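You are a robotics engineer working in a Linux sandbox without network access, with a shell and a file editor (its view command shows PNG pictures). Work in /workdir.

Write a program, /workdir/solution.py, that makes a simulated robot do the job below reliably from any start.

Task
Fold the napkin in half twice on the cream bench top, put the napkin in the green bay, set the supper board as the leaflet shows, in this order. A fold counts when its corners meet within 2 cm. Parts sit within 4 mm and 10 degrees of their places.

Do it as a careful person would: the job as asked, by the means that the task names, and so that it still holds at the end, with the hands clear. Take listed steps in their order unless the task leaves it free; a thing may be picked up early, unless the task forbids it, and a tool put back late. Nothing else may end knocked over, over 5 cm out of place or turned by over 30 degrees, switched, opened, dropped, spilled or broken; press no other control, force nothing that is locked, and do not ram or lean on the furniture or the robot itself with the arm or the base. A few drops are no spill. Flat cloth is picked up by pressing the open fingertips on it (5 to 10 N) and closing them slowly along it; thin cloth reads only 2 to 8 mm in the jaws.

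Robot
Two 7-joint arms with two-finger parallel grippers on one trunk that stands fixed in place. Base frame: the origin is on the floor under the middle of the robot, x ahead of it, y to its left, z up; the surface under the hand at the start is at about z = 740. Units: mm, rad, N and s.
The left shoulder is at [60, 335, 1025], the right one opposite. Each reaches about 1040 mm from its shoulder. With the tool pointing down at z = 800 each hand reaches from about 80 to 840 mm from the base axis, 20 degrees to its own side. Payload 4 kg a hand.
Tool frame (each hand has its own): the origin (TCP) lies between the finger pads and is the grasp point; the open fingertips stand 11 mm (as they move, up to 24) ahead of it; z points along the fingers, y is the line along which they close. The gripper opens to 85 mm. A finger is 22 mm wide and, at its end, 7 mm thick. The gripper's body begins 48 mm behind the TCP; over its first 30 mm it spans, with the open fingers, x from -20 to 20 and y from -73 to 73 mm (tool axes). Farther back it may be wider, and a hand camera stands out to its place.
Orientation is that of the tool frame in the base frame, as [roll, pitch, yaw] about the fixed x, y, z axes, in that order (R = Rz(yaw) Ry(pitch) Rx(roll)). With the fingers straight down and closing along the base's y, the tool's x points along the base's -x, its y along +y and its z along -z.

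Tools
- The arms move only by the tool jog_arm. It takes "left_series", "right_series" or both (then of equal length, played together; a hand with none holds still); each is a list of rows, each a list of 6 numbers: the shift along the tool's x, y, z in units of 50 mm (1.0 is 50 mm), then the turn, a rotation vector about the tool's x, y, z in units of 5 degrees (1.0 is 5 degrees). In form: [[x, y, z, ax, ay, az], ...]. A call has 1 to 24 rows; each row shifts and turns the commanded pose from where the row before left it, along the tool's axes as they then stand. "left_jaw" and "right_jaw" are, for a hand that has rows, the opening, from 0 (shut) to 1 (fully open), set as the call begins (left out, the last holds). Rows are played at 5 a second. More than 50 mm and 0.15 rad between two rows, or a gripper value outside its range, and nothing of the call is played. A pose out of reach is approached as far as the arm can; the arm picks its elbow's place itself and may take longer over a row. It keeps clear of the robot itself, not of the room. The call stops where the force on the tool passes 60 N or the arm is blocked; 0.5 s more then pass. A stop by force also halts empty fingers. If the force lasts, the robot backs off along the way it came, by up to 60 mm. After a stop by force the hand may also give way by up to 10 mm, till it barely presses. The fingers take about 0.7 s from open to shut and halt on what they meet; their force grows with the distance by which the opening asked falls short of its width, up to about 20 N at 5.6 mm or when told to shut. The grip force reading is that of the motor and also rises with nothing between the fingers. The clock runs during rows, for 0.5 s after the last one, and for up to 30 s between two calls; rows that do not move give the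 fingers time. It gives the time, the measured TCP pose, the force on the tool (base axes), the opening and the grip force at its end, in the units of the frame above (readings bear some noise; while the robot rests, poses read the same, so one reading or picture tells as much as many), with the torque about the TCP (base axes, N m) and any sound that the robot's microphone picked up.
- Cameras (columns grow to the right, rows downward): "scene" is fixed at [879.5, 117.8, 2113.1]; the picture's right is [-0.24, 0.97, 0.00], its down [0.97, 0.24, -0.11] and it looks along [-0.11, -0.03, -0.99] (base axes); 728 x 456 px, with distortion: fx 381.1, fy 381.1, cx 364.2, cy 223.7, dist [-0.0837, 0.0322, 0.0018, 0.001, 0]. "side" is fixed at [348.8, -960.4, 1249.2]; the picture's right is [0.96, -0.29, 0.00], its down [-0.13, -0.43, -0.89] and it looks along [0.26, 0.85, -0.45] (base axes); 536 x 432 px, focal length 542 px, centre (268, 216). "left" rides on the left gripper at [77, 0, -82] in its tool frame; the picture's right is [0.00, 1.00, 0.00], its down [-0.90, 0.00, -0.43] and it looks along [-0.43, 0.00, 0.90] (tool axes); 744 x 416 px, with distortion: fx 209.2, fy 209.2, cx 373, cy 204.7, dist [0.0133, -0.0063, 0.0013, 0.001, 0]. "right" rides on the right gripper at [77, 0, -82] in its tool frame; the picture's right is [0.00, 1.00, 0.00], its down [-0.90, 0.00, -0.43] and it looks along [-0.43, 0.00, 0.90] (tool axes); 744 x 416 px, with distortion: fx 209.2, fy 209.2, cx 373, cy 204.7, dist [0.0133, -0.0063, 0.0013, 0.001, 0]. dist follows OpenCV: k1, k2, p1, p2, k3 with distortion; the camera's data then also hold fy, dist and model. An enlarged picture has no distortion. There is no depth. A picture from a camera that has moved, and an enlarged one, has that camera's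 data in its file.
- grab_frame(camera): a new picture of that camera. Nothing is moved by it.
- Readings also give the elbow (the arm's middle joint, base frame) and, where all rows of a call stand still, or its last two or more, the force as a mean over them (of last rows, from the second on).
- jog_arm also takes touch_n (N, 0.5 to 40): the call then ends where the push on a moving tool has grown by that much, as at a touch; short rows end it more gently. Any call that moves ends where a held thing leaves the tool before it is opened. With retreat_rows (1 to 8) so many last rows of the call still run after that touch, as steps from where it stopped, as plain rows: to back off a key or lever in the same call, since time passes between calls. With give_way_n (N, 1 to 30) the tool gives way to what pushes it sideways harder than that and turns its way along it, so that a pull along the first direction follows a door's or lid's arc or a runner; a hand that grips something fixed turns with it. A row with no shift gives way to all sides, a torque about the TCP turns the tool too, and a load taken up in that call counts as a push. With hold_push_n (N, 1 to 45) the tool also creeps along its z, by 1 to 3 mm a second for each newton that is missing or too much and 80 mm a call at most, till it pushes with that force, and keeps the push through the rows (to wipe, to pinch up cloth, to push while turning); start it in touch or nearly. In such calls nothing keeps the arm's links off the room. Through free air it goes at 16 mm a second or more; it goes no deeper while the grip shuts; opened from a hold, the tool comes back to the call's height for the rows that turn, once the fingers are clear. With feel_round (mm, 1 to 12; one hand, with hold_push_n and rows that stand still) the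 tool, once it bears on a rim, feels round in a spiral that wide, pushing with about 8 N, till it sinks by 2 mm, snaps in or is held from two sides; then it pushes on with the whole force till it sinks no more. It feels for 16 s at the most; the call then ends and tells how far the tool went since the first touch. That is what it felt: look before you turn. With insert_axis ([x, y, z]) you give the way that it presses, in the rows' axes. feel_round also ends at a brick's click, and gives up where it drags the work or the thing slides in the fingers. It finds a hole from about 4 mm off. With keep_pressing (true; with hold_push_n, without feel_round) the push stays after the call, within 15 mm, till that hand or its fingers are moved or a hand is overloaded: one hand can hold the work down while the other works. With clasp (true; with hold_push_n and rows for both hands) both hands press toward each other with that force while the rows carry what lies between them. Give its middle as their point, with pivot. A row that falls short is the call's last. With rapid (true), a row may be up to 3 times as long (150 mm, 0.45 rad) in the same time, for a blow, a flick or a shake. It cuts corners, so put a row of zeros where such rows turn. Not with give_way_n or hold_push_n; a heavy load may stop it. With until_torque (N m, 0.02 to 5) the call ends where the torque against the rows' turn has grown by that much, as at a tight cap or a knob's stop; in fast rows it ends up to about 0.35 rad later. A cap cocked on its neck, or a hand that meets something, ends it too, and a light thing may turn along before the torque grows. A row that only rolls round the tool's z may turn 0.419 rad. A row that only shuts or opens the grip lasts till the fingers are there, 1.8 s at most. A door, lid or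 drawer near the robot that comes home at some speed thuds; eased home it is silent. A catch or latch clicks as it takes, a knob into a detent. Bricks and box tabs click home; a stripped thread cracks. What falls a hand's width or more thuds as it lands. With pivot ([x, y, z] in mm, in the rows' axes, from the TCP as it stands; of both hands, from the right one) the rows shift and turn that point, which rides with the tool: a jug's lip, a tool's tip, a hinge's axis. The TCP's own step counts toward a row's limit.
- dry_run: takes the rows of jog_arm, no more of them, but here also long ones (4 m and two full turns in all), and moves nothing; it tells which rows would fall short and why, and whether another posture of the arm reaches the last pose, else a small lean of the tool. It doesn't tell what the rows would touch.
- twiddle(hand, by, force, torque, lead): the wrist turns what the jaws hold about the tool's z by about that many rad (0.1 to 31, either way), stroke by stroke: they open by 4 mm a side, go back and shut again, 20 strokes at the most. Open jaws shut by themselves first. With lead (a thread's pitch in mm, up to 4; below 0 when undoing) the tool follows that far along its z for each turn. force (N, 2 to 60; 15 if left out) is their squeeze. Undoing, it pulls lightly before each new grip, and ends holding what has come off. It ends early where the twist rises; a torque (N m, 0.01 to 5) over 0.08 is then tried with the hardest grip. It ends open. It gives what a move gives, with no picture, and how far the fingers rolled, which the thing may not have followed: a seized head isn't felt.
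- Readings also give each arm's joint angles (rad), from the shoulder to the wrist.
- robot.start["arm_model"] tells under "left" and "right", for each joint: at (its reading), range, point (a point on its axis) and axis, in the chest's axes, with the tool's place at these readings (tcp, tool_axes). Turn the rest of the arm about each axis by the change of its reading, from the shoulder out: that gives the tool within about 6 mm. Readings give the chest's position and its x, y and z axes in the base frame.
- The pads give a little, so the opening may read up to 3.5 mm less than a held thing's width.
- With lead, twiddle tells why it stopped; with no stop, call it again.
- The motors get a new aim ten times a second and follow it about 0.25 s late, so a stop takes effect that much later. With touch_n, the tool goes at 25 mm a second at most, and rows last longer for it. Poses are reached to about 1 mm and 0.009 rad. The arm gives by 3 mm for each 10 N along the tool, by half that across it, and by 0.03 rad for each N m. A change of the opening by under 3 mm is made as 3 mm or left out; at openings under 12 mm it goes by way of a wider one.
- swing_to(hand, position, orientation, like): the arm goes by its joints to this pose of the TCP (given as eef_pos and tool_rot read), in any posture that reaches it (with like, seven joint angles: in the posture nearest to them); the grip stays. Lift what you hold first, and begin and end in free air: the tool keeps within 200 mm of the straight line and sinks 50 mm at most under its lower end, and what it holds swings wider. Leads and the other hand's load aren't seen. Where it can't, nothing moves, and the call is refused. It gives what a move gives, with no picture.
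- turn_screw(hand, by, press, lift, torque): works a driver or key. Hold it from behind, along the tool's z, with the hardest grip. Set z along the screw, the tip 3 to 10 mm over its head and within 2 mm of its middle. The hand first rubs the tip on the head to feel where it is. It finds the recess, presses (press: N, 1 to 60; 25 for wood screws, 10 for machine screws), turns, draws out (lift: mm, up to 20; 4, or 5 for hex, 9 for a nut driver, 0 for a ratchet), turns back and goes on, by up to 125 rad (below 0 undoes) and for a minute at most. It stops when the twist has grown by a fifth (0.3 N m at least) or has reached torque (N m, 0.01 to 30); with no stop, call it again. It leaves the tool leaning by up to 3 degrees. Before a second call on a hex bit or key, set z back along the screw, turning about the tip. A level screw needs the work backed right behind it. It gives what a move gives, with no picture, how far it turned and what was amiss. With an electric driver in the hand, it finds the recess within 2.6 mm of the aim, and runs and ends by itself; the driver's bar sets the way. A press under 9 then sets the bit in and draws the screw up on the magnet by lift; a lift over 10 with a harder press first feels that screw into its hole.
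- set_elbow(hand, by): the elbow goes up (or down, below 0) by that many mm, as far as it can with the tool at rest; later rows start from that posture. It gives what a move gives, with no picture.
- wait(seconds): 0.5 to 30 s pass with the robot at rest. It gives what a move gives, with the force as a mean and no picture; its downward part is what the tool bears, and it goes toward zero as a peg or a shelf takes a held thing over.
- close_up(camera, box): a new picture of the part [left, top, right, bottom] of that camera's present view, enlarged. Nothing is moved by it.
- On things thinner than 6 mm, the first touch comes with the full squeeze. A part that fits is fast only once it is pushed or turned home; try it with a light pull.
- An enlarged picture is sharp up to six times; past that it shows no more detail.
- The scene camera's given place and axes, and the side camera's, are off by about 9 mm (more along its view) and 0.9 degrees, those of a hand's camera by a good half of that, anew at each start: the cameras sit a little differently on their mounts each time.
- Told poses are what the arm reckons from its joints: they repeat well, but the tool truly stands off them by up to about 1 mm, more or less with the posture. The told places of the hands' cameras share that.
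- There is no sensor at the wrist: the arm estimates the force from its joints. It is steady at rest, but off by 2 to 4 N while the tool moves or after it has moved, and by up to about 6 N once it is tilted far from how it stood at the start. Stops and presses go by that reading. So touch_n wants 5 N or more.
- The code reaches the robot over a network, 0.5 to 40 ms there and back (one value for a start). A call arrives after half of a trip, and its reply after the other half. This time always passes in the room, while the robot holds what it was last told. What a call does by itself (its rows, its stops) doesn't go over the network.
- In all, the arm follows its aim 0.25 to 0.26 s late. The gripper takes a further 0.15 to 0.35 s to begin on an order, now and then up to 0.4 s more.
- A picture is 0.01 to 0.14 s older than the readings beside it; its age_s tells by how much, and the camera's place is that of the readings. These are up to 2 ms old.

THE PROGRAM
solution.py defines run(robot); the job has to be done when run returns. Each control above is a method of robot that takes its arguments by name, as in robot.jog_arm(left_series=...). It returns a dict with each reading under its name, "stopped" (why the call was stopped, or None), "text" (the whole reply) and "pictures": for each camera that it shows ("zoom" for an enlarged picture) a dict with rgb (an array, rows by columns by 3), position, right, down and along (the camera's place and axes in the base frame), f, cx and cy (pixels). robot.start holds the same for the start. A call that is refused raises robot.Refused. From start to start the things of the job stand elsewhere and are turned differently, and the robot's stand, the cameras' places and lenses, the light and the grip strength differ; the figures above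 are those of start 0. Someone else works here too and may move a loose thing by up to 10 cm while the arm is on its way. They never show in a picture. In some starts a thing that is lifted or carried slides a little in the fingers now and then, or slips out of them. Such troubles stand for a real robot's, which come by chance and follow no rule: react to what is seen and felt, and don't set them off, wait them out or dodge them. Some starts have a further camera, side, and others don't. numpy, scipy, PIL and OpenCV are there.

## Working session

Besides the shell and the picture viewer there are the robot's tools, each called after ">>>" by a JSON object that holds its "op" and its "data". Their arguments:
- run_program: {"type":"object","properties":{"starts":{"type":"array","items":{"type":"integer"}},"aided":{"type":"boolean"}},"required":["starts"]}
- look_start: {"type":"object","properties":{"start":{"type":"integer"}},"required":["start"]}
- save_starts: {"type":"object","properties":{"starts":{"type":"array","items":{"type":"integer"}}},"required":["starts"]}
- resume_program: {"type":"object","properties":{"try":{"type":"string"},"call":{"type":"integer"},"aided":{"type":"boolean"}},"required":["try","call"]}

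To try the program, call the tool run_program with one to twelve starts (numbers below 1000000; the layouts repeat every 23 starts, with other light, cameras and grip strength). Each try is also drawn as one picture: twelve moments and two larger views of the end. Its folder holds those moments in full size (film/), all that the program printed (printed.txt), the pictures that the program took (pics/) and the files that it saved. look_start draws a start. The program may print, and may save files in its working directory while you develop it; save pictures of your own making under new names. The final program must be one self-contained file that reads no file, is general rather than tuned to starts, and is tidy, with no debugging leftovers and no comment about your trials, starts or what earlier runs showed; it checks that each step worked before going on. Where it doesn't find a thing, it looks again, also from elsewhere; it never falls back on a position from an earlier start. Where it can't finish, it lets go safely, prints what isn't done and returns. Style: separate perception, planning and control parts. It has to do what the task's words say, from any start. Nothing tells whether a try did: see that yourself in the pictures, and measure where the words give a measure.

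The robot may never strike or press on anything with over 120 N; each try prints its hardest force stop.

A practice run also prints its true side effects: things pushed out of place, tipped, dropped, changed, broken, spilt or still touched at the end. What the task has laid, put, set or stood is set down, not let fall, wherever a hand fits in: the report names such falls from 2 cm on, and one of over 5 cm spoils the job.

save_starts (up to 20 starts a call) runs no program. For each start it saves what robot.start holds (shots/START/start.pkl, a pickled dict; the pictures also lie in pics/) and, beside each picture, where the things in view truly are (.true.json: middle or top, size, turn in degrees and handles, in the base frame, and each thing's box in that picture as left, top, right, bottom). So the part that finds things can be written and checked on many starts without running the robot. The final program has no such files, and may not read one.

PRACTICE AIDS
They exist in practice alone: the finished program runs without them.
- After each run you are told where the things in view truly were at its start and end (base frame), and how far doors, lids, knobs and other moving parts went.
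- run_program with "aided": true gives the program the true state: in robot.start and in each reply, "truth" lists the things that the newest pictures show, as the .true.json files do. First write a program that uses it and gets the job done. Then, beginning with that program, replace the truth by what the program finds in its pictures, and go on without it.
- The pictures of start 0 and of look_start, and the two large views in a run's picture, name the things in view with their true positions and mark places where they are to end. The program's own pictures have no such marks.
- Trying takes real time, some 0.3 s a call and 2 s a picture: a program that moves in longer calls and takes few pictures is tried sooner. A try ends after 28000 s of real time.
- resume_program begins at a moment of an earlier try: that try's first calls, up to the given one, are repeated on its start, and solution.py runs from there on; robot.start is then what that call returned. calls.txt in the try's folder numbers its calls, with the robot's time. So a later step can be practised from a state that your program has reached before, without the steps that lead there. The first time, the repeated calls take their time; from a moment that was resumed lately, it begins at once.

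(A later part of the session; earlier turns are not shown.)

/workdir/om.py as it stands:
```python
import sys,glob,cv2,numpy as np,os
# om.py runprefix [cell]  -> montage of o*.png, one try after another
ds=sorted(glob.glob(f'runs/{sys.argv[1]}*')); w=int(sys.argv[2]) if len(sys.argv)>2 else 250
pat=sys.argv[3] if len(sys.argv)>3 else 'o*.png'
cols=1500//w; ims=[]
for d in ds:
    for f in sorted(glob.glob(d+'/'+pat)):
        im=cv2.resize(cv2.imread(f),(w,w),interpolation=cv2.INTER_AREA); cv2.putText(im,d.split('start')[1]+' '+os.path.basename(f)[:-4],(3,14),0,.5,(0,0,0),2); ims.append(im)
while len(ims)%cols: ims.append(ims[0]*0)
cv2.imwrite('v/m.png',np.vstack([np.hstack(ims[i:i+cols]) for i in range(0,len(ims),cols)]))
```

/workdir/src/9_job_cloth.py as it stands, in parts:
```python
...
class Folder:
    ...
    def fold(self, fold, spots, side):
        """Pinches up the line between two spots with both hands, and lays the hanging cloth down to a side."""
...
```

>>> {"op": "run_program", "data": {"starts": [0,1,2,3,5,7,18,20], "aided": true}}

```text
start 0: the program crashed; ended at 177 s after 88 calls; force stops 0; side effects: none; picture: runs/050_start0/film.png
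truly, at the start (base frame, mm): napkin middle [689.0, 391.0, 754.0], its own corners [[719.0, 417.0, 740.0], [767.0, 352.0, 741.0], [667.0, 270.0, 744.0], [620.0, 516.0, 741.0]], 35% lying open; cream bench top top [840.0, 130.0, 740.0], turned -90.0 degrees; green bay top [730.0, 60.0, 752.0], turned -90.0 degrees; milk bottle middle [681.0, -400.0, 786.0], turned -165.0 degrees; candle holder middle [556.0, 103.0, 757.0], turned 154.0 degrees; clementine middle [570.0, 15.0, 760.0], turned -110.0 degrees; mince pie middle [563.0, -109.0, 751.0], turned -1.0 degrees; mince pie middle [565.0, -211.0, 751.0], turned -168.0 degrees; candle middle [641.0, -319.0, 766.0], turned 61.0 degrees; candle ring middle [579.0, 197.0, 744.0], turned -71.0 degrees; carrot middle [768.0, -303.0, 749.0], turned 20.0 degrees; candle rest middle [555.0, -290.0, 748.0], turned -90.0 degrees; supper board middle [730.0, -40.0, 753.0], turned -90.0 degrees
truly, at the end (base frame, mm): napkin middle [650.0, 369.0, 743.0], its own corners [[542.0, 326.0, 742.0], [488.0, 495.0, 741.0], [796.0, 520.0, 742.0], [796.0, 213.0, 751.0]], 81% lying open; cream bench top top [840.0, 130.0, 740.0], turned -90.0 degrees; green bay top [730.0, 60.0, 752.0], turned -90.0 degrees; milk bottle middle [681.0, -400.0, 786.0], turned -165.0 degrees; candle holder middle [556.0, 103.0, 757.0], turned 154.0 degrees; clementine middle [570.0, 15.0, 760.0], turned -110.0 degrees; mince pie middle [563.0, -109.0, 751.0], turned -1.0 degrees; mince pie middle [565.0, -211.0, 751.0], turned -168.0 degrees; candle middle [641.0, -319.0, 766.0], turned 61.0 degrees; candle ring middle [579.0, 197.0, 744.0], turned -71.0 degrees; carrot middle [768.0, -303.0, 749.0], turned 20.0 degrees; supper board middle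 [730.0, -40.0, 753.0], turned -90.0 degrees
Traceback (most recent call last):
  File "solution.py", line 2101, in run
    strip = folder.fold_once(); DBG('FOLD1', Spy.me.n)
  File "solution.py", line 1982, in fold_once
    cloth, frame = self.spread()
                   ~~~~~~~~~~~^^
  File "solution.py", line 1931, in spread
    tried += [spokes[index]] * settled
             ~~~~~~~~~~~~~~~~^~~~~~~~~
TypeError: can't multiply sequence by non-int of type 'numpy.bool'

start 1: the program crashed; ended at 171 s after 94 calls; force stops 0; side effects: none; picture: runs/050_start1/film.png
truly, at the start (base frame, mm): napkin middle [280.0, 704.0, 754.0], its own corners [[283.0, 758.0, 741.0], [367.0, 730.0, 750.0], [384.0, 621.0, 742.0], [143.0, 700.0, 741.0]], 36% lying open; cream bench top top [573.0, 615.0, 740.0], turned -45.0 degrees; green bay top [545.0, 488.0, 752.0], turned -45.0 degrees; milk bottle middle [797.0, 117.0, 786.0], turned 117.0 degrees; candle holder middle [438.0, 373.0, 757.0], turned 46.0 degrees; clementine middle [485.0, 300.0, 760.0], turned -23.0 degrees; mince pie middle [543.0, 239.0, 751.0], turned -53.0 degrees; mince pie middle [587.0, 159.0, 751.0], turned 54.0 degrees; candle middle [658.0, 185.0, 766.0], turned 51.0 degrees; candle ring middle [358.0, 395.0, 744.0], turned 169.0 degrees; carrot middle [764.0, 202.0, 749.0], turned 40.0 degrees; supper board middle [615.0, 417.0, 753.0], turned -45.0 degrees; candle rest middle [668.0, 117.0, 748.0], turned -45.0 degrees
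truly, at the end (base frame, mm): napkin middle [280.0, 756.0, 743.0], its own corners [[377.0, 837.0, 741.0], [407.0, 599.0, 757.0], [156.0, 618.0, 741.0], [170.0, 927.0, 741.0]], 83% lying open; cream bench top top [573.0, 615.0, 740.0], turned -45.0 degrees; green bay top [545.0, 488.0, 752.0], turned -45.0 degrees; milk bottle middle [797.0, 117.0, 786.0], turned 117.0 degrees; candle holder middle [438.0, 373.0, 757.0], turned 46.0 degrees; clementine middle [485.0, 300.0, 760.0], turned -23.0 degrees; mince pie middle [543.0, 239.0, 751.0], turned -53.0 degrees; mince pie middle [587.0, 159.0, 751.0], turned 54.0 degrees; candle middle [658.0, 185.0, 766.0], turned 51.0 degrees; candle ring middle [358.0, 395.0, 744.0], turned 169.0 degrees; carrot middle [764.0, 202.0, 749.0], turned 40.0 degrees
Traceback (most recent call last):
  File "solution.py", line 2101, in run
    strip = folder.fold_once(); DBG('FOLD1', Spy.me.n)
  File "solution.py", line 1982, in fold_once
    cloth, frame = self.spread()
                   ~~~~~~~~~~~^^
  File "solution.py", line 1931, in spread
    tried += [spokes[index]] * settled
             ~~~~~~~~~~~~~~~~^~~~~~~~~
TypeError: can't multiply sequence by non-int of type 'numpy.bool'

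start 2: the program crashed; ended at 249 s after 143 calls; force stops 0; side effects: none; picture: runs/050_start2/film.png
truly, at the start (base frame, mm): napkin middle [653.0, 288.0, 755.0], its own corners [[676.0, 315.0, 741.0], [737.0, 261.0, 741.0], [672.0, 187.0, 741.0], [540.0, 365.0, 741.0]], 32% lying open; cream bench top top [840.0, 30.0, 740.0], turned -90.0 degrees; green bay top [730.0, -40.0, 752.0], turned -90.0 degrees; milk bottle middle [766.0, -468.0, 786.0], turned -176.0 degrees; candle holder middle [545.0, -58.0, 757.0], turned -55.0 degrees; clementine middle [576.0, 104.0, 760.0], turned 109.0 degrees; mince pie middle [565.0, -148.0, 751.0], turned -52.0 degrees; mince pie middle [569.0, -241.0, 751.0], turned -81.0 degrees; candle middle [594.0, -491.0, 766.0], turned 140.0 degrees; candle ring middle [688.0, 112.0, 744.0], turned -69.0 degrees; carrot middle [694.0, -386.0, 749.0], turned -1.0 degrees; candle rest middle [555.0, -390.0, 748.0], turned -90.0 degrees; supper board middle [730.0, -140.0, 753.0], turned -90.0 degrees
truly, at the end (base frame, mm): napkin middle [710.0, 371.0, 745.0], its own corners [[766.0, 238.0, 743.0], [570.0, 246.0, 741.0], [570.0, 531.0, 750.0], [873.0, 502.0, 741.0]], 78% lying open; cream bench top top [840.0, 30.0, 740.0], turned -90.0 degrees; green bay top [730.0, -40.0, 752.0], turned -90.0 degrees; milk bottle middle [766.0, -468.0, 786.0], turned -176.0 degrees; candle holder middle [545.0, -58.0, 757.0], turned -55.0 degrees; clementine middle [576.0, 104.0, 760.0], turned 109.0 degrees; mince pie middle [565.0, -148.0, 751.0], turned -52.0 degrees; mince pie middle [569.0, -241.0, 751.0], turned -81.0 degrees; candle middle [594.0, -491.0, 766.0], turned 140.0 degrees; candle ring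 middle [681.0, -507.0, 744.0], turned -158.0 degrees; carrot middle [694.0, -386.0, 749.0], turned -1.0 degrees; supper board middle [730.0, -140.0, 753.0], turned -90.0 degrees; leaflet middle [1009.0, -105.0, 873.0], turned -102.0 degrees
Traceback (most recent call last):
  File "solution.py", line 2101, in run
    strip = folder.fold_once(); DBG('FOLD1', Spy.me.n)
  File "solution.py", line 1982, in fold_once
    cloth, frame = self.spread()
                   ~~~~~~~~~~~^^
  File "solution.py", line 1931, in spread
    tried += [spokes[index]] * settled
             ~~~~~~~~~~~~~~~~^~~~~~~~~
TypeError: can't multiply sequence by non-int of type 'numpy.bool'

start 3: the program crashed; ended at 164 s after 89 calls; force stops 0; side effects: none; picture: runs/050_start3/film.png
truly, at the start (base frame, mm): napkin middle [642.0, 238.0, 754.0], its own corners [[662.0, 276.0, 741.0], [729.0, 235.0, 741.0], [664.0, 151.0, 741.0], [513.0, 302.0, 741.0]], 36% lying open; cream bench top top [840.0, -20.0, 740.0], turned -90.0 degrees; green bay top [730.0, -90.0, 752.0], turned -90.0 degrees; milk bottle middle [767.0, -539.0, 786.0], turned 11.0 degrees; candle holder middle [565.0, 82.0, 757.0], turned 68.0 degrees; clementine middle [542.0, -185.0, 760.0], turned -102.0 degrees; mince pie middle [561.0, -258.0, 751.0], turned -92.0 degrees; mince pie middle [555.0, -371.0, 751.0], turned -87.0 degrees; candle middle [657.0, -518.0, 766.0], turned 120.0 degrees; candle ring middle [580.0, -13.0, 744.0], turned -16.0 degrees; carrot middle [715.0, -464.0, 749.0], turned 7.0 degrees; candle rest middle [555.0, -440.0, 748.0], turned -90.0 degrees; supper board middle [730.0, -190.0, 753.0], turned -90.0 degrees
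truly, at the end (base frame, mm): napkin middle [777.0, 257.0, 745.0], its own corners [[839.0, 310.0, 741.0], [859.0, 76.0, 741.0], [640.0, 158.0, 741.0], [732.0, 446.0, 741.0]], 72% lying open; cream bench top top [840.0, -20.0, 740.0], turned -90.0 degrees; green bay top [730.0, -90.0, 752.0], turned -90.0 degrees; milk bottle middle [767.0, -539.0, 786.0], turned 11.0 degrees; candle holder middle [565.0, 82.0, 757.0], turned 68.0 degrees; clementine middle [542.0, -185.0, 760.0], turned -102.0 degrees; mince pie middle [561.0, -258.0, 751.0], turned -92.0 degrees; mince pie middle [555.0, -371.0, 751.0], turned -87.0 degrees; candle middle [657.0, -518.0, 766.0], turned 120.0 degrees; candle ring middle [580.0, -13.0, 744.0], turned -16.0 degrees; carrot middle [715.0, -464.0, 749.0], turned 7.0 degrees; candle rest middle [555.0, -440.0, 748.0], turned -90.0 degrees; leaflet middle [1029.0, -94.0, 873.0], turned -89.0 degrees
Traceback (most recent call last):
  File "solution.py", line 2101, in run
    strip = folder.fold_once(); DBG('FOLD1', Spy.me.n)
  File "solution.py", line 1982, in fold_once
    cloth, frame = self.spread()
                   ~~~~~~~~~~~^^
  File "solution.py", line 1931, in spread
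    tried += [spokes[index]] * settled
             ~~~~~~~~~~~~~~~~^~~~~~~~~
TypeError: can't multiply sequence by non-int of type 'numpy.bool'

start 5: the program crashed; ended at 132 s after 73 calls; force stops 0; side effects: none; picture: runs/050_start5/film.png
truly, at the start (base frame, mm): napkin middle [753.0, -354.0, 755.0], its own corners [[804.0, -353.0, 741.0], [780.0, -435.0, 741.0], [687.0, -448.0, 741.0], [738.0, -213.0, 742.0]], 36% lying open; cream bench top top [651.0, -608.0, 740.0], turned -135.0 degrees; green bay top [523.0, -580.0, 752.0], turned -135.0 degrees; milk bottle middle [167.0, -833.0, 786.0], turned 16.0 degrees; candle holder middle [401.0, -449.0, 757.0], turned -133.0 degrees; clementine middle [351.0, -497.0, 760.0], turned -149.0 degrees; mince pie middle [269.0, -593.0, 751.0], turned -19.0 degrees; mince pie middle [109.0, -776.0, 751.0], turned 119.0 degrees; candle middle [243.0, -671.0, 766.0], turned 54.0 degrees; candle ring middle [484.0, -370.0, 744.0], turned 135.0 degrees; carrot middle [304.0, -891.0, 749.0], turned -49.0 degrees; candle rest middle [152.0, -704.0, 748.0], turned -135.0 degrees
truly, at the end (base frame, mm): napkin middle [658.0, -342.0, 743.0], its own corners [[639.0, -502.0, 741.0], [458.0, -293.0, 761.0], [706.0, -127.0, 741.0], [873.0, -395.0, 742.0]], 91% lying open; cream bench top top [651.0, -608.0, 740.0], turned -135.0 degrees; green bay top [523.0, -580.0, 752.0], turned -135.0 degrees; milk bottle middle [167.0, -833.0, 786.0], turned 16.0 degrees; candle holder middle [401.0, -449.0, 757.0], turned -133.0 degrees; clementine middle [351.0, -497.0, 760.0], turned -149.0 degrees; mince pie middle [269.0, -593.0, 751.0], turned -19.0 degrees; mince pie middle [109.0, -776.0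, 751.0], turned 119.0 degrees; candle middle [243.0, -671.0, 766.0], turned 54.0 degrees; candle ring middle [484.0, -370.0, 744.0], turned 135.0 degrees; carrot middle [304.0, -891.0, 749.0], turned -49.0 degrees; supper board middle [453.0, -651.0, 753.0], turned -135.0 degrees
Traceback (most recent call last):
  File "solution.py", line 2101, in run
    strip = folder.fold_once(); DBG('FOLD1', Spy.me.n)
  File "solution.py", line 1982, in fold_once
    cloth, frame = self.spread()
                   ~~~~~~~~~~~^^
  File "solution.py", line 1931, in spread
    tried += [spokes[index]] * settled
             ~~~~~~~~~~~~~~~~^~~~~~~~~
TypeError: can't multiply sequence by non-int of type 'numpy.bool'

start 7: the program crashed; ended at 291 s after 149 calls; force stops 0; side effects: none; picture: runs/050_start7/film.png
truly, at the start (base frame, mm): napkin middle [649.0, 192.0, 755.0], its own corners [[659.0, 237.0, 741.0], [735.0, 202.0, 746.0], [721.0, 75.0, 745.0], [511.0, 228.0, 741.0]], 37% lying open; cream bench top top [840.0, -70.0, 740.0], turned -90.0 degrees; green bay top [730.0, -140.0, 752.0], turned -90.0 degrees; milk bottle middle [568.0, -401.0, 786.0], turned -45.0 degrees; candle holder middle [524.0, -99.0, 757.0], turned -80.0 degrees; clementine middle [558.0, -193.0, 760.0], turned 37.0 degrees; mince pie middle [568.0, -293.0, 751.0], turned -105.0 degrees; mince pie middle [590.0, -588.0, 751.0], turned 111.0 degrees; candle middle [855.0, -500.0, 766.0], turned 33.0 degrees; candle ring middle [570.0, -35.0, 744.0], turned -85.0 degrees; carrot middle [712.0, -516.0, 749.0], turned -10.0 degrees; candle rest middle [555.0, -490.0, 748.0], turned -90.0 degrees; supper board middle [730.0, -240.0, 753.0], turned -90.0 degrees
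truly, at the end (base frame, mm): napkin middle [655.0, 237.0, 745.0], its own corners [[537.0, 216.0, 741.0], [556.0, 371.0, 741.0], [793.0, 398.0, 763.0], [793.0, 96.0, 746.0]], 69% lying open; cream bench top top [840.0, -70.0, 740.0], turned -90.0 degrees; green bay top [730.0, -140.0, 752.0], turned -90.0 degrees; milk bottle middle [568.0, -401.0, 786.0], turned -45.0 degrees; candle holder middle [524.0, -99.0, 757.0], turned -80.0 degrees; clementine middle [558.0, -193.0, 760.0], turned 37.0 degrees; mince pie middle [568.0, -293.0, 751.0], turned -105.0 degrees; mince pie middle [590.0, -588.0, 751.0], turned 111.0 degrees; candle middle [855.0, -500.0, 766.0], turned 33.0 degrees; candle ring middle [570.0, -35.0, 744.0], turned -85.0 degrees; carrot middle [712.0, -516.0, 749.0], turned -10.0 degrees; candle rest middle [555.0, -490.0, 748.0], turned -90.0 degrees
Traceback (most recent call last):
  File "solution.py", line 2101, in run
    strip = folder.fold_once(); DBG('FOLD1', Spy.me.n)
  File "solution.py", line 1982, in fold_once
    cloth, frame = self.spread()
                   ~~~~~~~~~~~^^
  File "solution.py", line 1931, in spread
    tried += [spokes[index]] * settled
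             ~~~~~~~~~~~~~~~~^~~~~~~~~
TypeError: can't multiply sequence by non-int of type 'numpy.bool'

start 18: the program crashed; ended at 235 s after 130 calls; force stops 0; side effects: none; picture: runs/050_start18/film.png
truly, at the start (base frame, mm): napkin middle [682.0, 228.0, 756.0], its own corners [[714.0, 276.0, 741.0], [754.0, 191.0, 743.0], [693.0, 154.0, 741.0], [586.0, 336.0, 741.0]], 33% lying open; cream bench top top [840.0, -70.0, 740.0], turned -90.0 degrees; green bay top [730.0, -140.0, 752.0], turned -90.0 degrees; milk bottle middle [878.0, -549.0, 786.0], turned 5.0 degrees; candle holder middle [545.0, -153.0, 757.0], turned 11.0 degrees; clementine middle [553.0, -233.0, 760.0], turned -90.0 degrees; mince pie middle [537.0, -352.0, 751.0], turned -63.0 degrees; mince pie middle [782.0, -513.0, 751.0], turned 120.0 degrees; candle middle [610.0, -549.0, 766.0], turned -123.0 degrees; candle ring middle [545.0, 40.0, 744.0], turned 165.0 degrees; carrot middle [656.0, -494.0, 749.0], turned 1.0 degrees; candle rest middle [555.0, -490.0, 748.0], turned -90.0 degrees; supper board middle [730.0, -240.0, 753.0], turned -90.0 degrees
truly, at the end (base frame, mm): napkin middle [751.0, 163.0, 744.0], its own corners [[744.0, 47.0, 750.0], [568.0, 86.0, 749.0], [691.0, 370.0, 741.0], [954.0, 204.0, 741.0]], 78% lying open; cream bench top top [840.0, -70.0, 740.0], turned -90.0 degrees; green bay top [730.0, -140.0, 752.0], turned -90.0 degrees; milk bottle middle [878.0, -549.0, 786.0], turned 5.0 degrees; candle holder middle [545.0, -153.0, 757.0], turned 11.0 degrees; clementine middle [553.0, -233.0, 760.0], turned -90.0 degrees; mince pie middle [537.0, -352.0, 751.0], turned -63.0 degrees; mince pie middle [782.0, -513.0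, 751.0], turned 120.0 degrees; candle middle [610.0, -549.0, 766.0], turned -123.0 degrees; candle ring middle [545.0, 40.0, 744.0], turned 165.0 degrees; carrot middle [656.0, -494.0, 749.0], turned 1.0 degrees; supper board middle [730.0, -240.0, 753.0], turned -90.0 degrees; leaflet middle [997.0, -289.0, 873.0], turned -86.0 degrees; candle rest middle [555.0, -490.0, 748.0], turned -90.0 degrees
Traceback (most recent call last):
  File "solution.py", line 2101, in run
    strip = folder.fold_once(); DBG('FOLD1', Spy.me.n)
  File "solution.py", line 1982, in fold_once
    cloth, frame = self.spread()
                   ~~~~~~~~~~~^^
  File "solution.py", line 1931, in spread
    tried += [spokes[index]] * settled
             ~~~~~~~~~~~~~~~~^~~~~~~~~
TypeError: can't multiply sequence by non-int of type 'numpy.bool'

start 20: the program crashed; ended at 201 s after 111 calls; force stops 0; side effects: none; picture: runs/050_start20/film.png
truly, at the start (base frame, mm): napkin middle [271.0, 755.0, 755.0], its own corners [[268.0, 787.0, 741.0], [343.0, 790.0, 741.0], [352.0, 726.0, 741.0], [134.0, 715.0, 741.0]], 34% lying open; cream bench top top [538.0, 650.0, 740.0], turned -45.0 degrees; green bay top [509.0, 523.0, 752.0], turned -45.0 degrees; milk bottle middle [853.0, 280.0, 786.0], turned -74.0 degrees; candle holder middle [394.0, 418.0, 757.0], turned -51.0 degrees; clementine middle [457.0, 303.0, 760.0], turned -57.0 degrees; mince pie middle [801.0, 138.0, 751.0], turned -145.0 degrees; mince pie middle [539.0, 239.0, 751.0], turned -28.0 degrees; candle middle [716.0, 117.0, 766.0], turned 134.0 degrees; candle ring middle [382.0, 347.0, 744.0], turned -43.0 degrees; carrot middle [766.0, 202.0, 749.0], turned 48.0 degrees; supper board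 middle [580.0, 452.0, 753.0], turned -45.0 degrees; candle rest middle [633.0, 152.0, 748.0], turned -45.0 degrees
truly, at the end (base frame, mm): napkin middle [290.0, 739.0, 746.0], its own corners [[272.0, 838.0, 741.0], [497.0, 772.0, 741.0], [301.0, 528.0, 745.0], [81.0, 738.0, 744.0]], 79% lying open; cream bench top top [538.0, 650.0, 740.0], turned -45.0 degrees; green bay top [509.0, 523.0, 752.0], turned -45.0 degrees; milk bottle middle [853.0, 280.0, 786.0], turned -74.0 degrees; candle holder middle [394.0, 418.0, 757.0], turned -51.0 degrees; clementine middle [457.0, 303.0, 760.0], turned -57.0 degrees; mince pie middle [801.0, 138.0, 751.0], turned -145.0 degrees; mince pie middle [539.0, 239.0, 751.0], turned -28.0 degrees; candle middle [716.0, 117.0, 766.0], turned 134.0 degrees; candle ring middle [382.0, 347.0, 744.0], turned -43.0 degrees; carrot middle [766.0, 202.0, 749.0], turned 48.0 degrees
Traceback (most recent call last):
  File "solution.py", line 2101, in run
    strip = folder.fold_once(); DBG('FOLD1', Spy.me.n)
  File "solution.py", line 1982, in fold_once
    cloth, frame = self.spread()
                   ~~~~~~~~~~~^^
  File "solution.py", line 1931, in spread
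    tried += [spokes[index]] * settled
             ~~~~~~~~~~~~~~~~^~~~~~~~~
TypeError: can't multiply sequence by non-int of type 'numpy.bool'
```

```bash
cd /workdir; for s in 0 1 2 3 5 7 18 20; do echo "== $s: $(grep -c '^o[0-9]' runs/050_start$s/log.txt) looks; misses: $(grep -c 'pinch left 0.0\|pinch right 0.0' runs/050_start$s/log.txt)"; grep "corners\|draw\|berth" runs/050_start$s/log.txt | tail -3 | cut -c1-120; done; python3 om.py '050_start' 166
```

```text
== 0: 4 looks; misses: 0
  corners --TT [118.  77. 101.  91.] [84. 16.  3.  3.]
  berth [-144.7  242.9] 71 shift 200 turn -13 [27.2 -0. ] 0.5
  draw 0 [259. 257. 204. 149.] False
== 1: 4 looks; misses: 1
  corners TT-T [ 90.  92. 128.  86.] [19. 16. 71.  1.]
  berth [-151.4  317. ] 47 shift 0 turn 0 [47.3 -0. ] 1.02
  draw 2 [19. 16. 71.  1.] True
== 2: 6 looks; misses: 1
  corners T-TT [92. 98. 87. 91.] [ 8. 62.  6.  8.]
  berth [-174.8  355.6] 80 shift 76 turn -29 [28.6 -0. ] 0.34
  draw 1 [106. 142. 153.  43.] False
== 3: 4 looks; misses: 0
  corners TT-T [ 89.  76. 131.  79.] [25. 30. 96.  3.]
  berth [-134.6  280.3] 65 shift 12 turn -32 [10. -0.] 0.14
  draw 2 [143. 108. 159. 113.] False
== 5: 3 looks; misses: 0
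  corners TT-T [88. 51. 84. 93.] [31. 83. 22.  5.]
  berth [-171.8  204.8] -9 shift 251 turn -30 [11.5  1.4] 0.63
  draw 0 [351. 268. 194. 165.] False
== 7: 8 looks; misses: 1
  corners TT-- [ 93.  88. 118. 131.] [ 4.  9. 37. 90.]
  berth [-136.   308.6] 65 shift 187 turn 18 [ 8.6 -0. ] 0.4
  draw 3 [135. 159. 250. 316.] False
== 18: 6 looks; misses: 1
  corners T-TT [ 91. 104.  86.  99.] [15. 70.  5.  9.]
  berth [-141.4  269.4] 63 shift 186 turn 19 [ 1.4 -0. ] 0.37
  draw 1 [265. 237. 119. 217.] False
== 20: 5 looks; misses: 1
  corners TT-T [ 86.  84. 109.  87.] [ 4. 16. 72. 11.]
  berth [-156.5  202.6] 33 shift 70 turn 28 [37.2 -0. ] 1.38
  draw 3 [ 87.  51. 115. 173.] False
```

View /workdir/v/m.png

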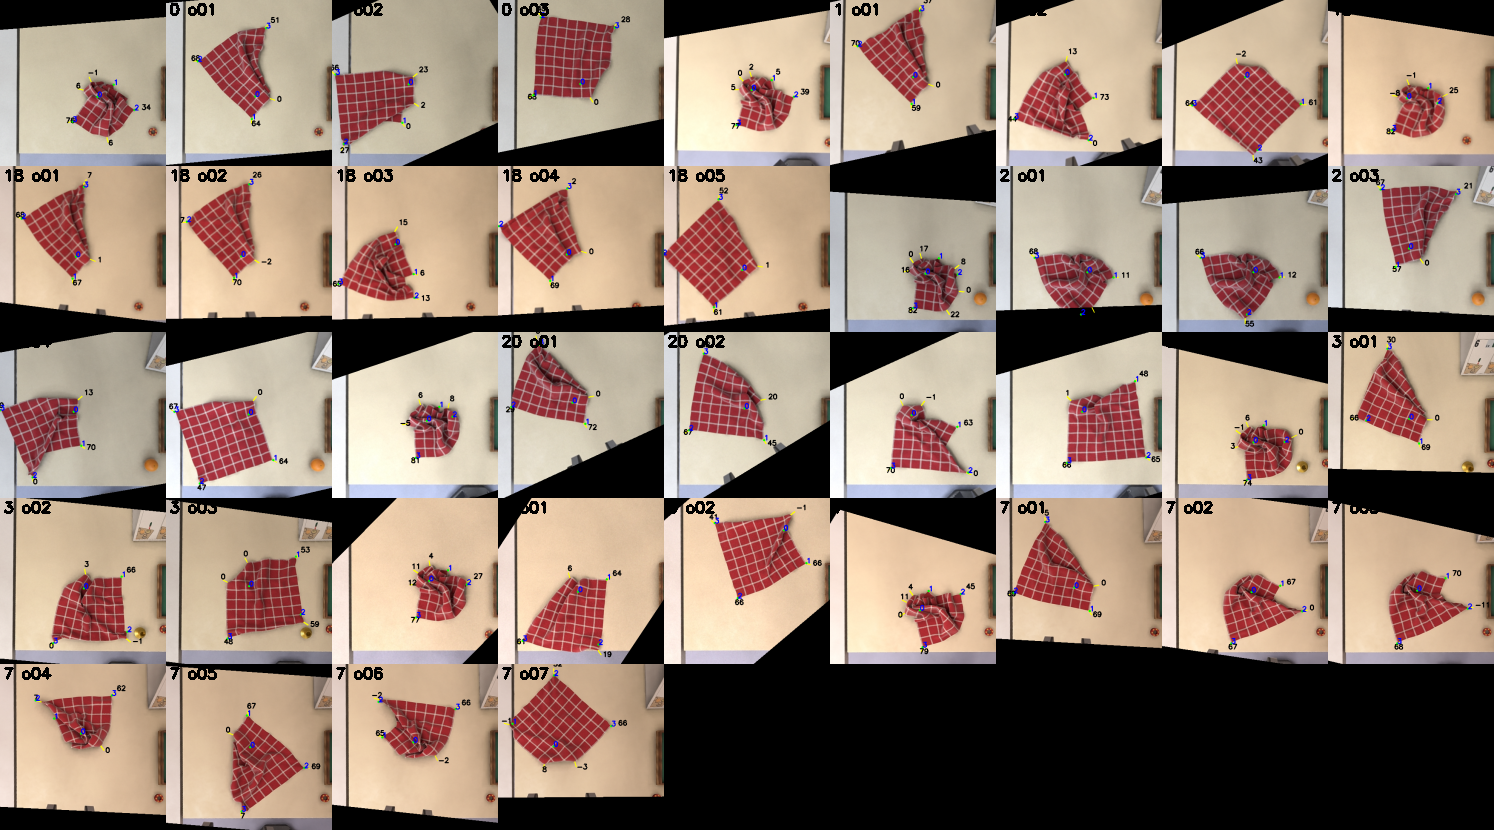

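```bash
cd /workdir
sed -n 1,75p src/5_planning.py; grep -n "class Surroundings" -A22 src/5_planning.py
```

```text
# ======================================================================================
# Planning
# ======================================================================================

OPENING = 85.0
WRIST = 310.0       # from the TCP back to the wrist
REACH = 715.0       # the farthest that the wrist should be from the shoulder
PAD = 11.0          # half a finger's width
HOVER = 75.0        # how far over its grasp a hand stops to look
SPARE = 12.0        # how much wider than a part the fingers open


def tip_length(opening):
    """How far the fingertips stand ahead of the TCP."""
    return float(np.interp(opening, (0, 25, 42, 64, 85), (23.9, 23.9, 22.0, 17.6, 11.0)))


def tool_axes(side, lean=0.0, roll=0.0):
    """Fingers down and the camera toward `side`; a lean points the fingers that way too."""
    return spin(side) @ rot([roll, 0, 0]) @ rot([0, -lean, 0]) @ np.diag([1.0, -1.0, -1.0])


class Arm:
    """What an arm can reach."""

    def __init__(self, model, chest):
        self.shoulder = np.array(model["point"][1]) + chest
        self.roll_sign = np.sign(np.dot(model["axis"][6], model["tool_axes"][2]))

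    def stretch(self, pose):
        return norm(pose.out([0, 0, -WRIST]) - self.shoulder)

    def reaches(self, *poses):
        return all(self.stretch(pose) < REACH for pose in poses)

    def outward(self, point):
        return bearing(point - self.shoulder)

    def way(self, start, goal, last_joint):
        """Poses from start to goal that roll the wrist the way which keeps it off its stops."""
        change = Rotation.from_matrix(start.R.T @ goal.R).as_quat()
        twist = wrap(2 * np.arctan2(change[2], change[3]))
        swing = rotvec(start.R.T @ goal.R @ spin(-twist))
        drift = wrap(self.outward(goal.p) - self.outward(start.p))
        twist = min((twist, twist - np.sign(twist) * 2 * np.pi),
                    key=lambda turn: abs(last_joint + self.roll_sign * (turn + drift)))
        count = int(1 + np.hypot(twist, norm(swing)) / 0.28)
        return [Pose(start.p + share * (goal.p - start.p), start.R @ rot(share * swing) @ spin(share * twist))
                for share in np.arange(1, count + 1) / count]

    def rest_pose(self):
        side = np.sign(self.shoulder[1]) * 0.75
        return Pose(above(self.shoulder + 370 * toward(side), 360), tool_axes(side, 0.2))

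    def vantage(self, camera, point, distance, turn=0.0, lean=0.44, aim=0.12):
        """A tool pose whose camera faces the point from about this far, leaning as much as it must."""
        side = self.outward(point)
        for extra in np.arange(0, 0.9, 0.04):
            axes = rot(-(lean + extra) * toward(side + np.pi / 2)) @ tool_axes(side + turn)
            sight = axes @ camera.R @ unit([0, -aim, 1])
            pose = Pose(point - distance * sight - axes @ camera.p, axes)
            if self.reaches(pose):
                break
        while not self.reaches(pose):
            pose = pose.moved(-10 * toward(side))
        return pose


def gripper_points(opening):
    """Points on the outside of the fingers, the gripper's body and the camera, in the tool frame."""
    tip, half = tip_length(opening), opening / 2
    sections = [(PAD, half, tip), (PAD, half + 7, tip), (PAD, half + 12, tip - 12), (PAD, half + 13, tip - 30),
                (18, half + 28, tip - 48), (20, 25, -48), (20, 73, -55), (38, 60, -90)]
    points = [(sx * x, sy * y, z) for x, y, z in sections for sx in (-1, 0, 1) for sy in (-1, 1)]
    points += [(x, y, z) for x, z in ((50, -72), (75, -64), (100, -72)) for y in (-24, 0, 24)]
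90:class Surroundings:
91-    """The things that a hand has to keep clear of."""
92-
93-    def __init__(self, bench, board, parts):
94-        self.bench, self.board = bench, board
95-        self.columns = np.vstack([np.array([[0.0, 0.0, 0.0, 0.0]])] + [columns(part) for part in parts])
96-
97-    def clearance(self, points):
98-        """The least distance from these points to the parts, the board and its bay."""
99-        aside = np.linalg.norm(points[:, None, :2] - self.columns[:, :2], axis=2) - self.columns[:, 2]
100-        least = np.maximum(aside, points[:, None, 2] - self.columns[:, 3]).min()
101-        local = self.board.into(points)
102-        for middle, half, top in (((0, 0), BOARD_HALF, DECK - 4), (BAY_MIDDLE[:2], (BAY_HALF + 6,) * 2, BAY_WALL + 6)):
103-            aside = (np.abs(local[:, :2] - middle) - half).max(1)
104-            least = min(least, np.maximum(aside, local[:, 2] - top).min())
105-        return float(least)
106-
107-    def cost(self, points):
108-        """Grows as the points come near a thing, or near the leaflet at the back of the bench."""
109-        local = self.bench.into(points)
110-        beyond = max(0.0, np.max(local[:, 0] - 0.3 * local[:, 2]) - 30)
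111-        clearance = self.clearance(points)
112-        return 0.03 * max(0.0, 12 - clearance) + 0.5 * max(0.0, 3 - clearance) + 0.01 * beyond
```

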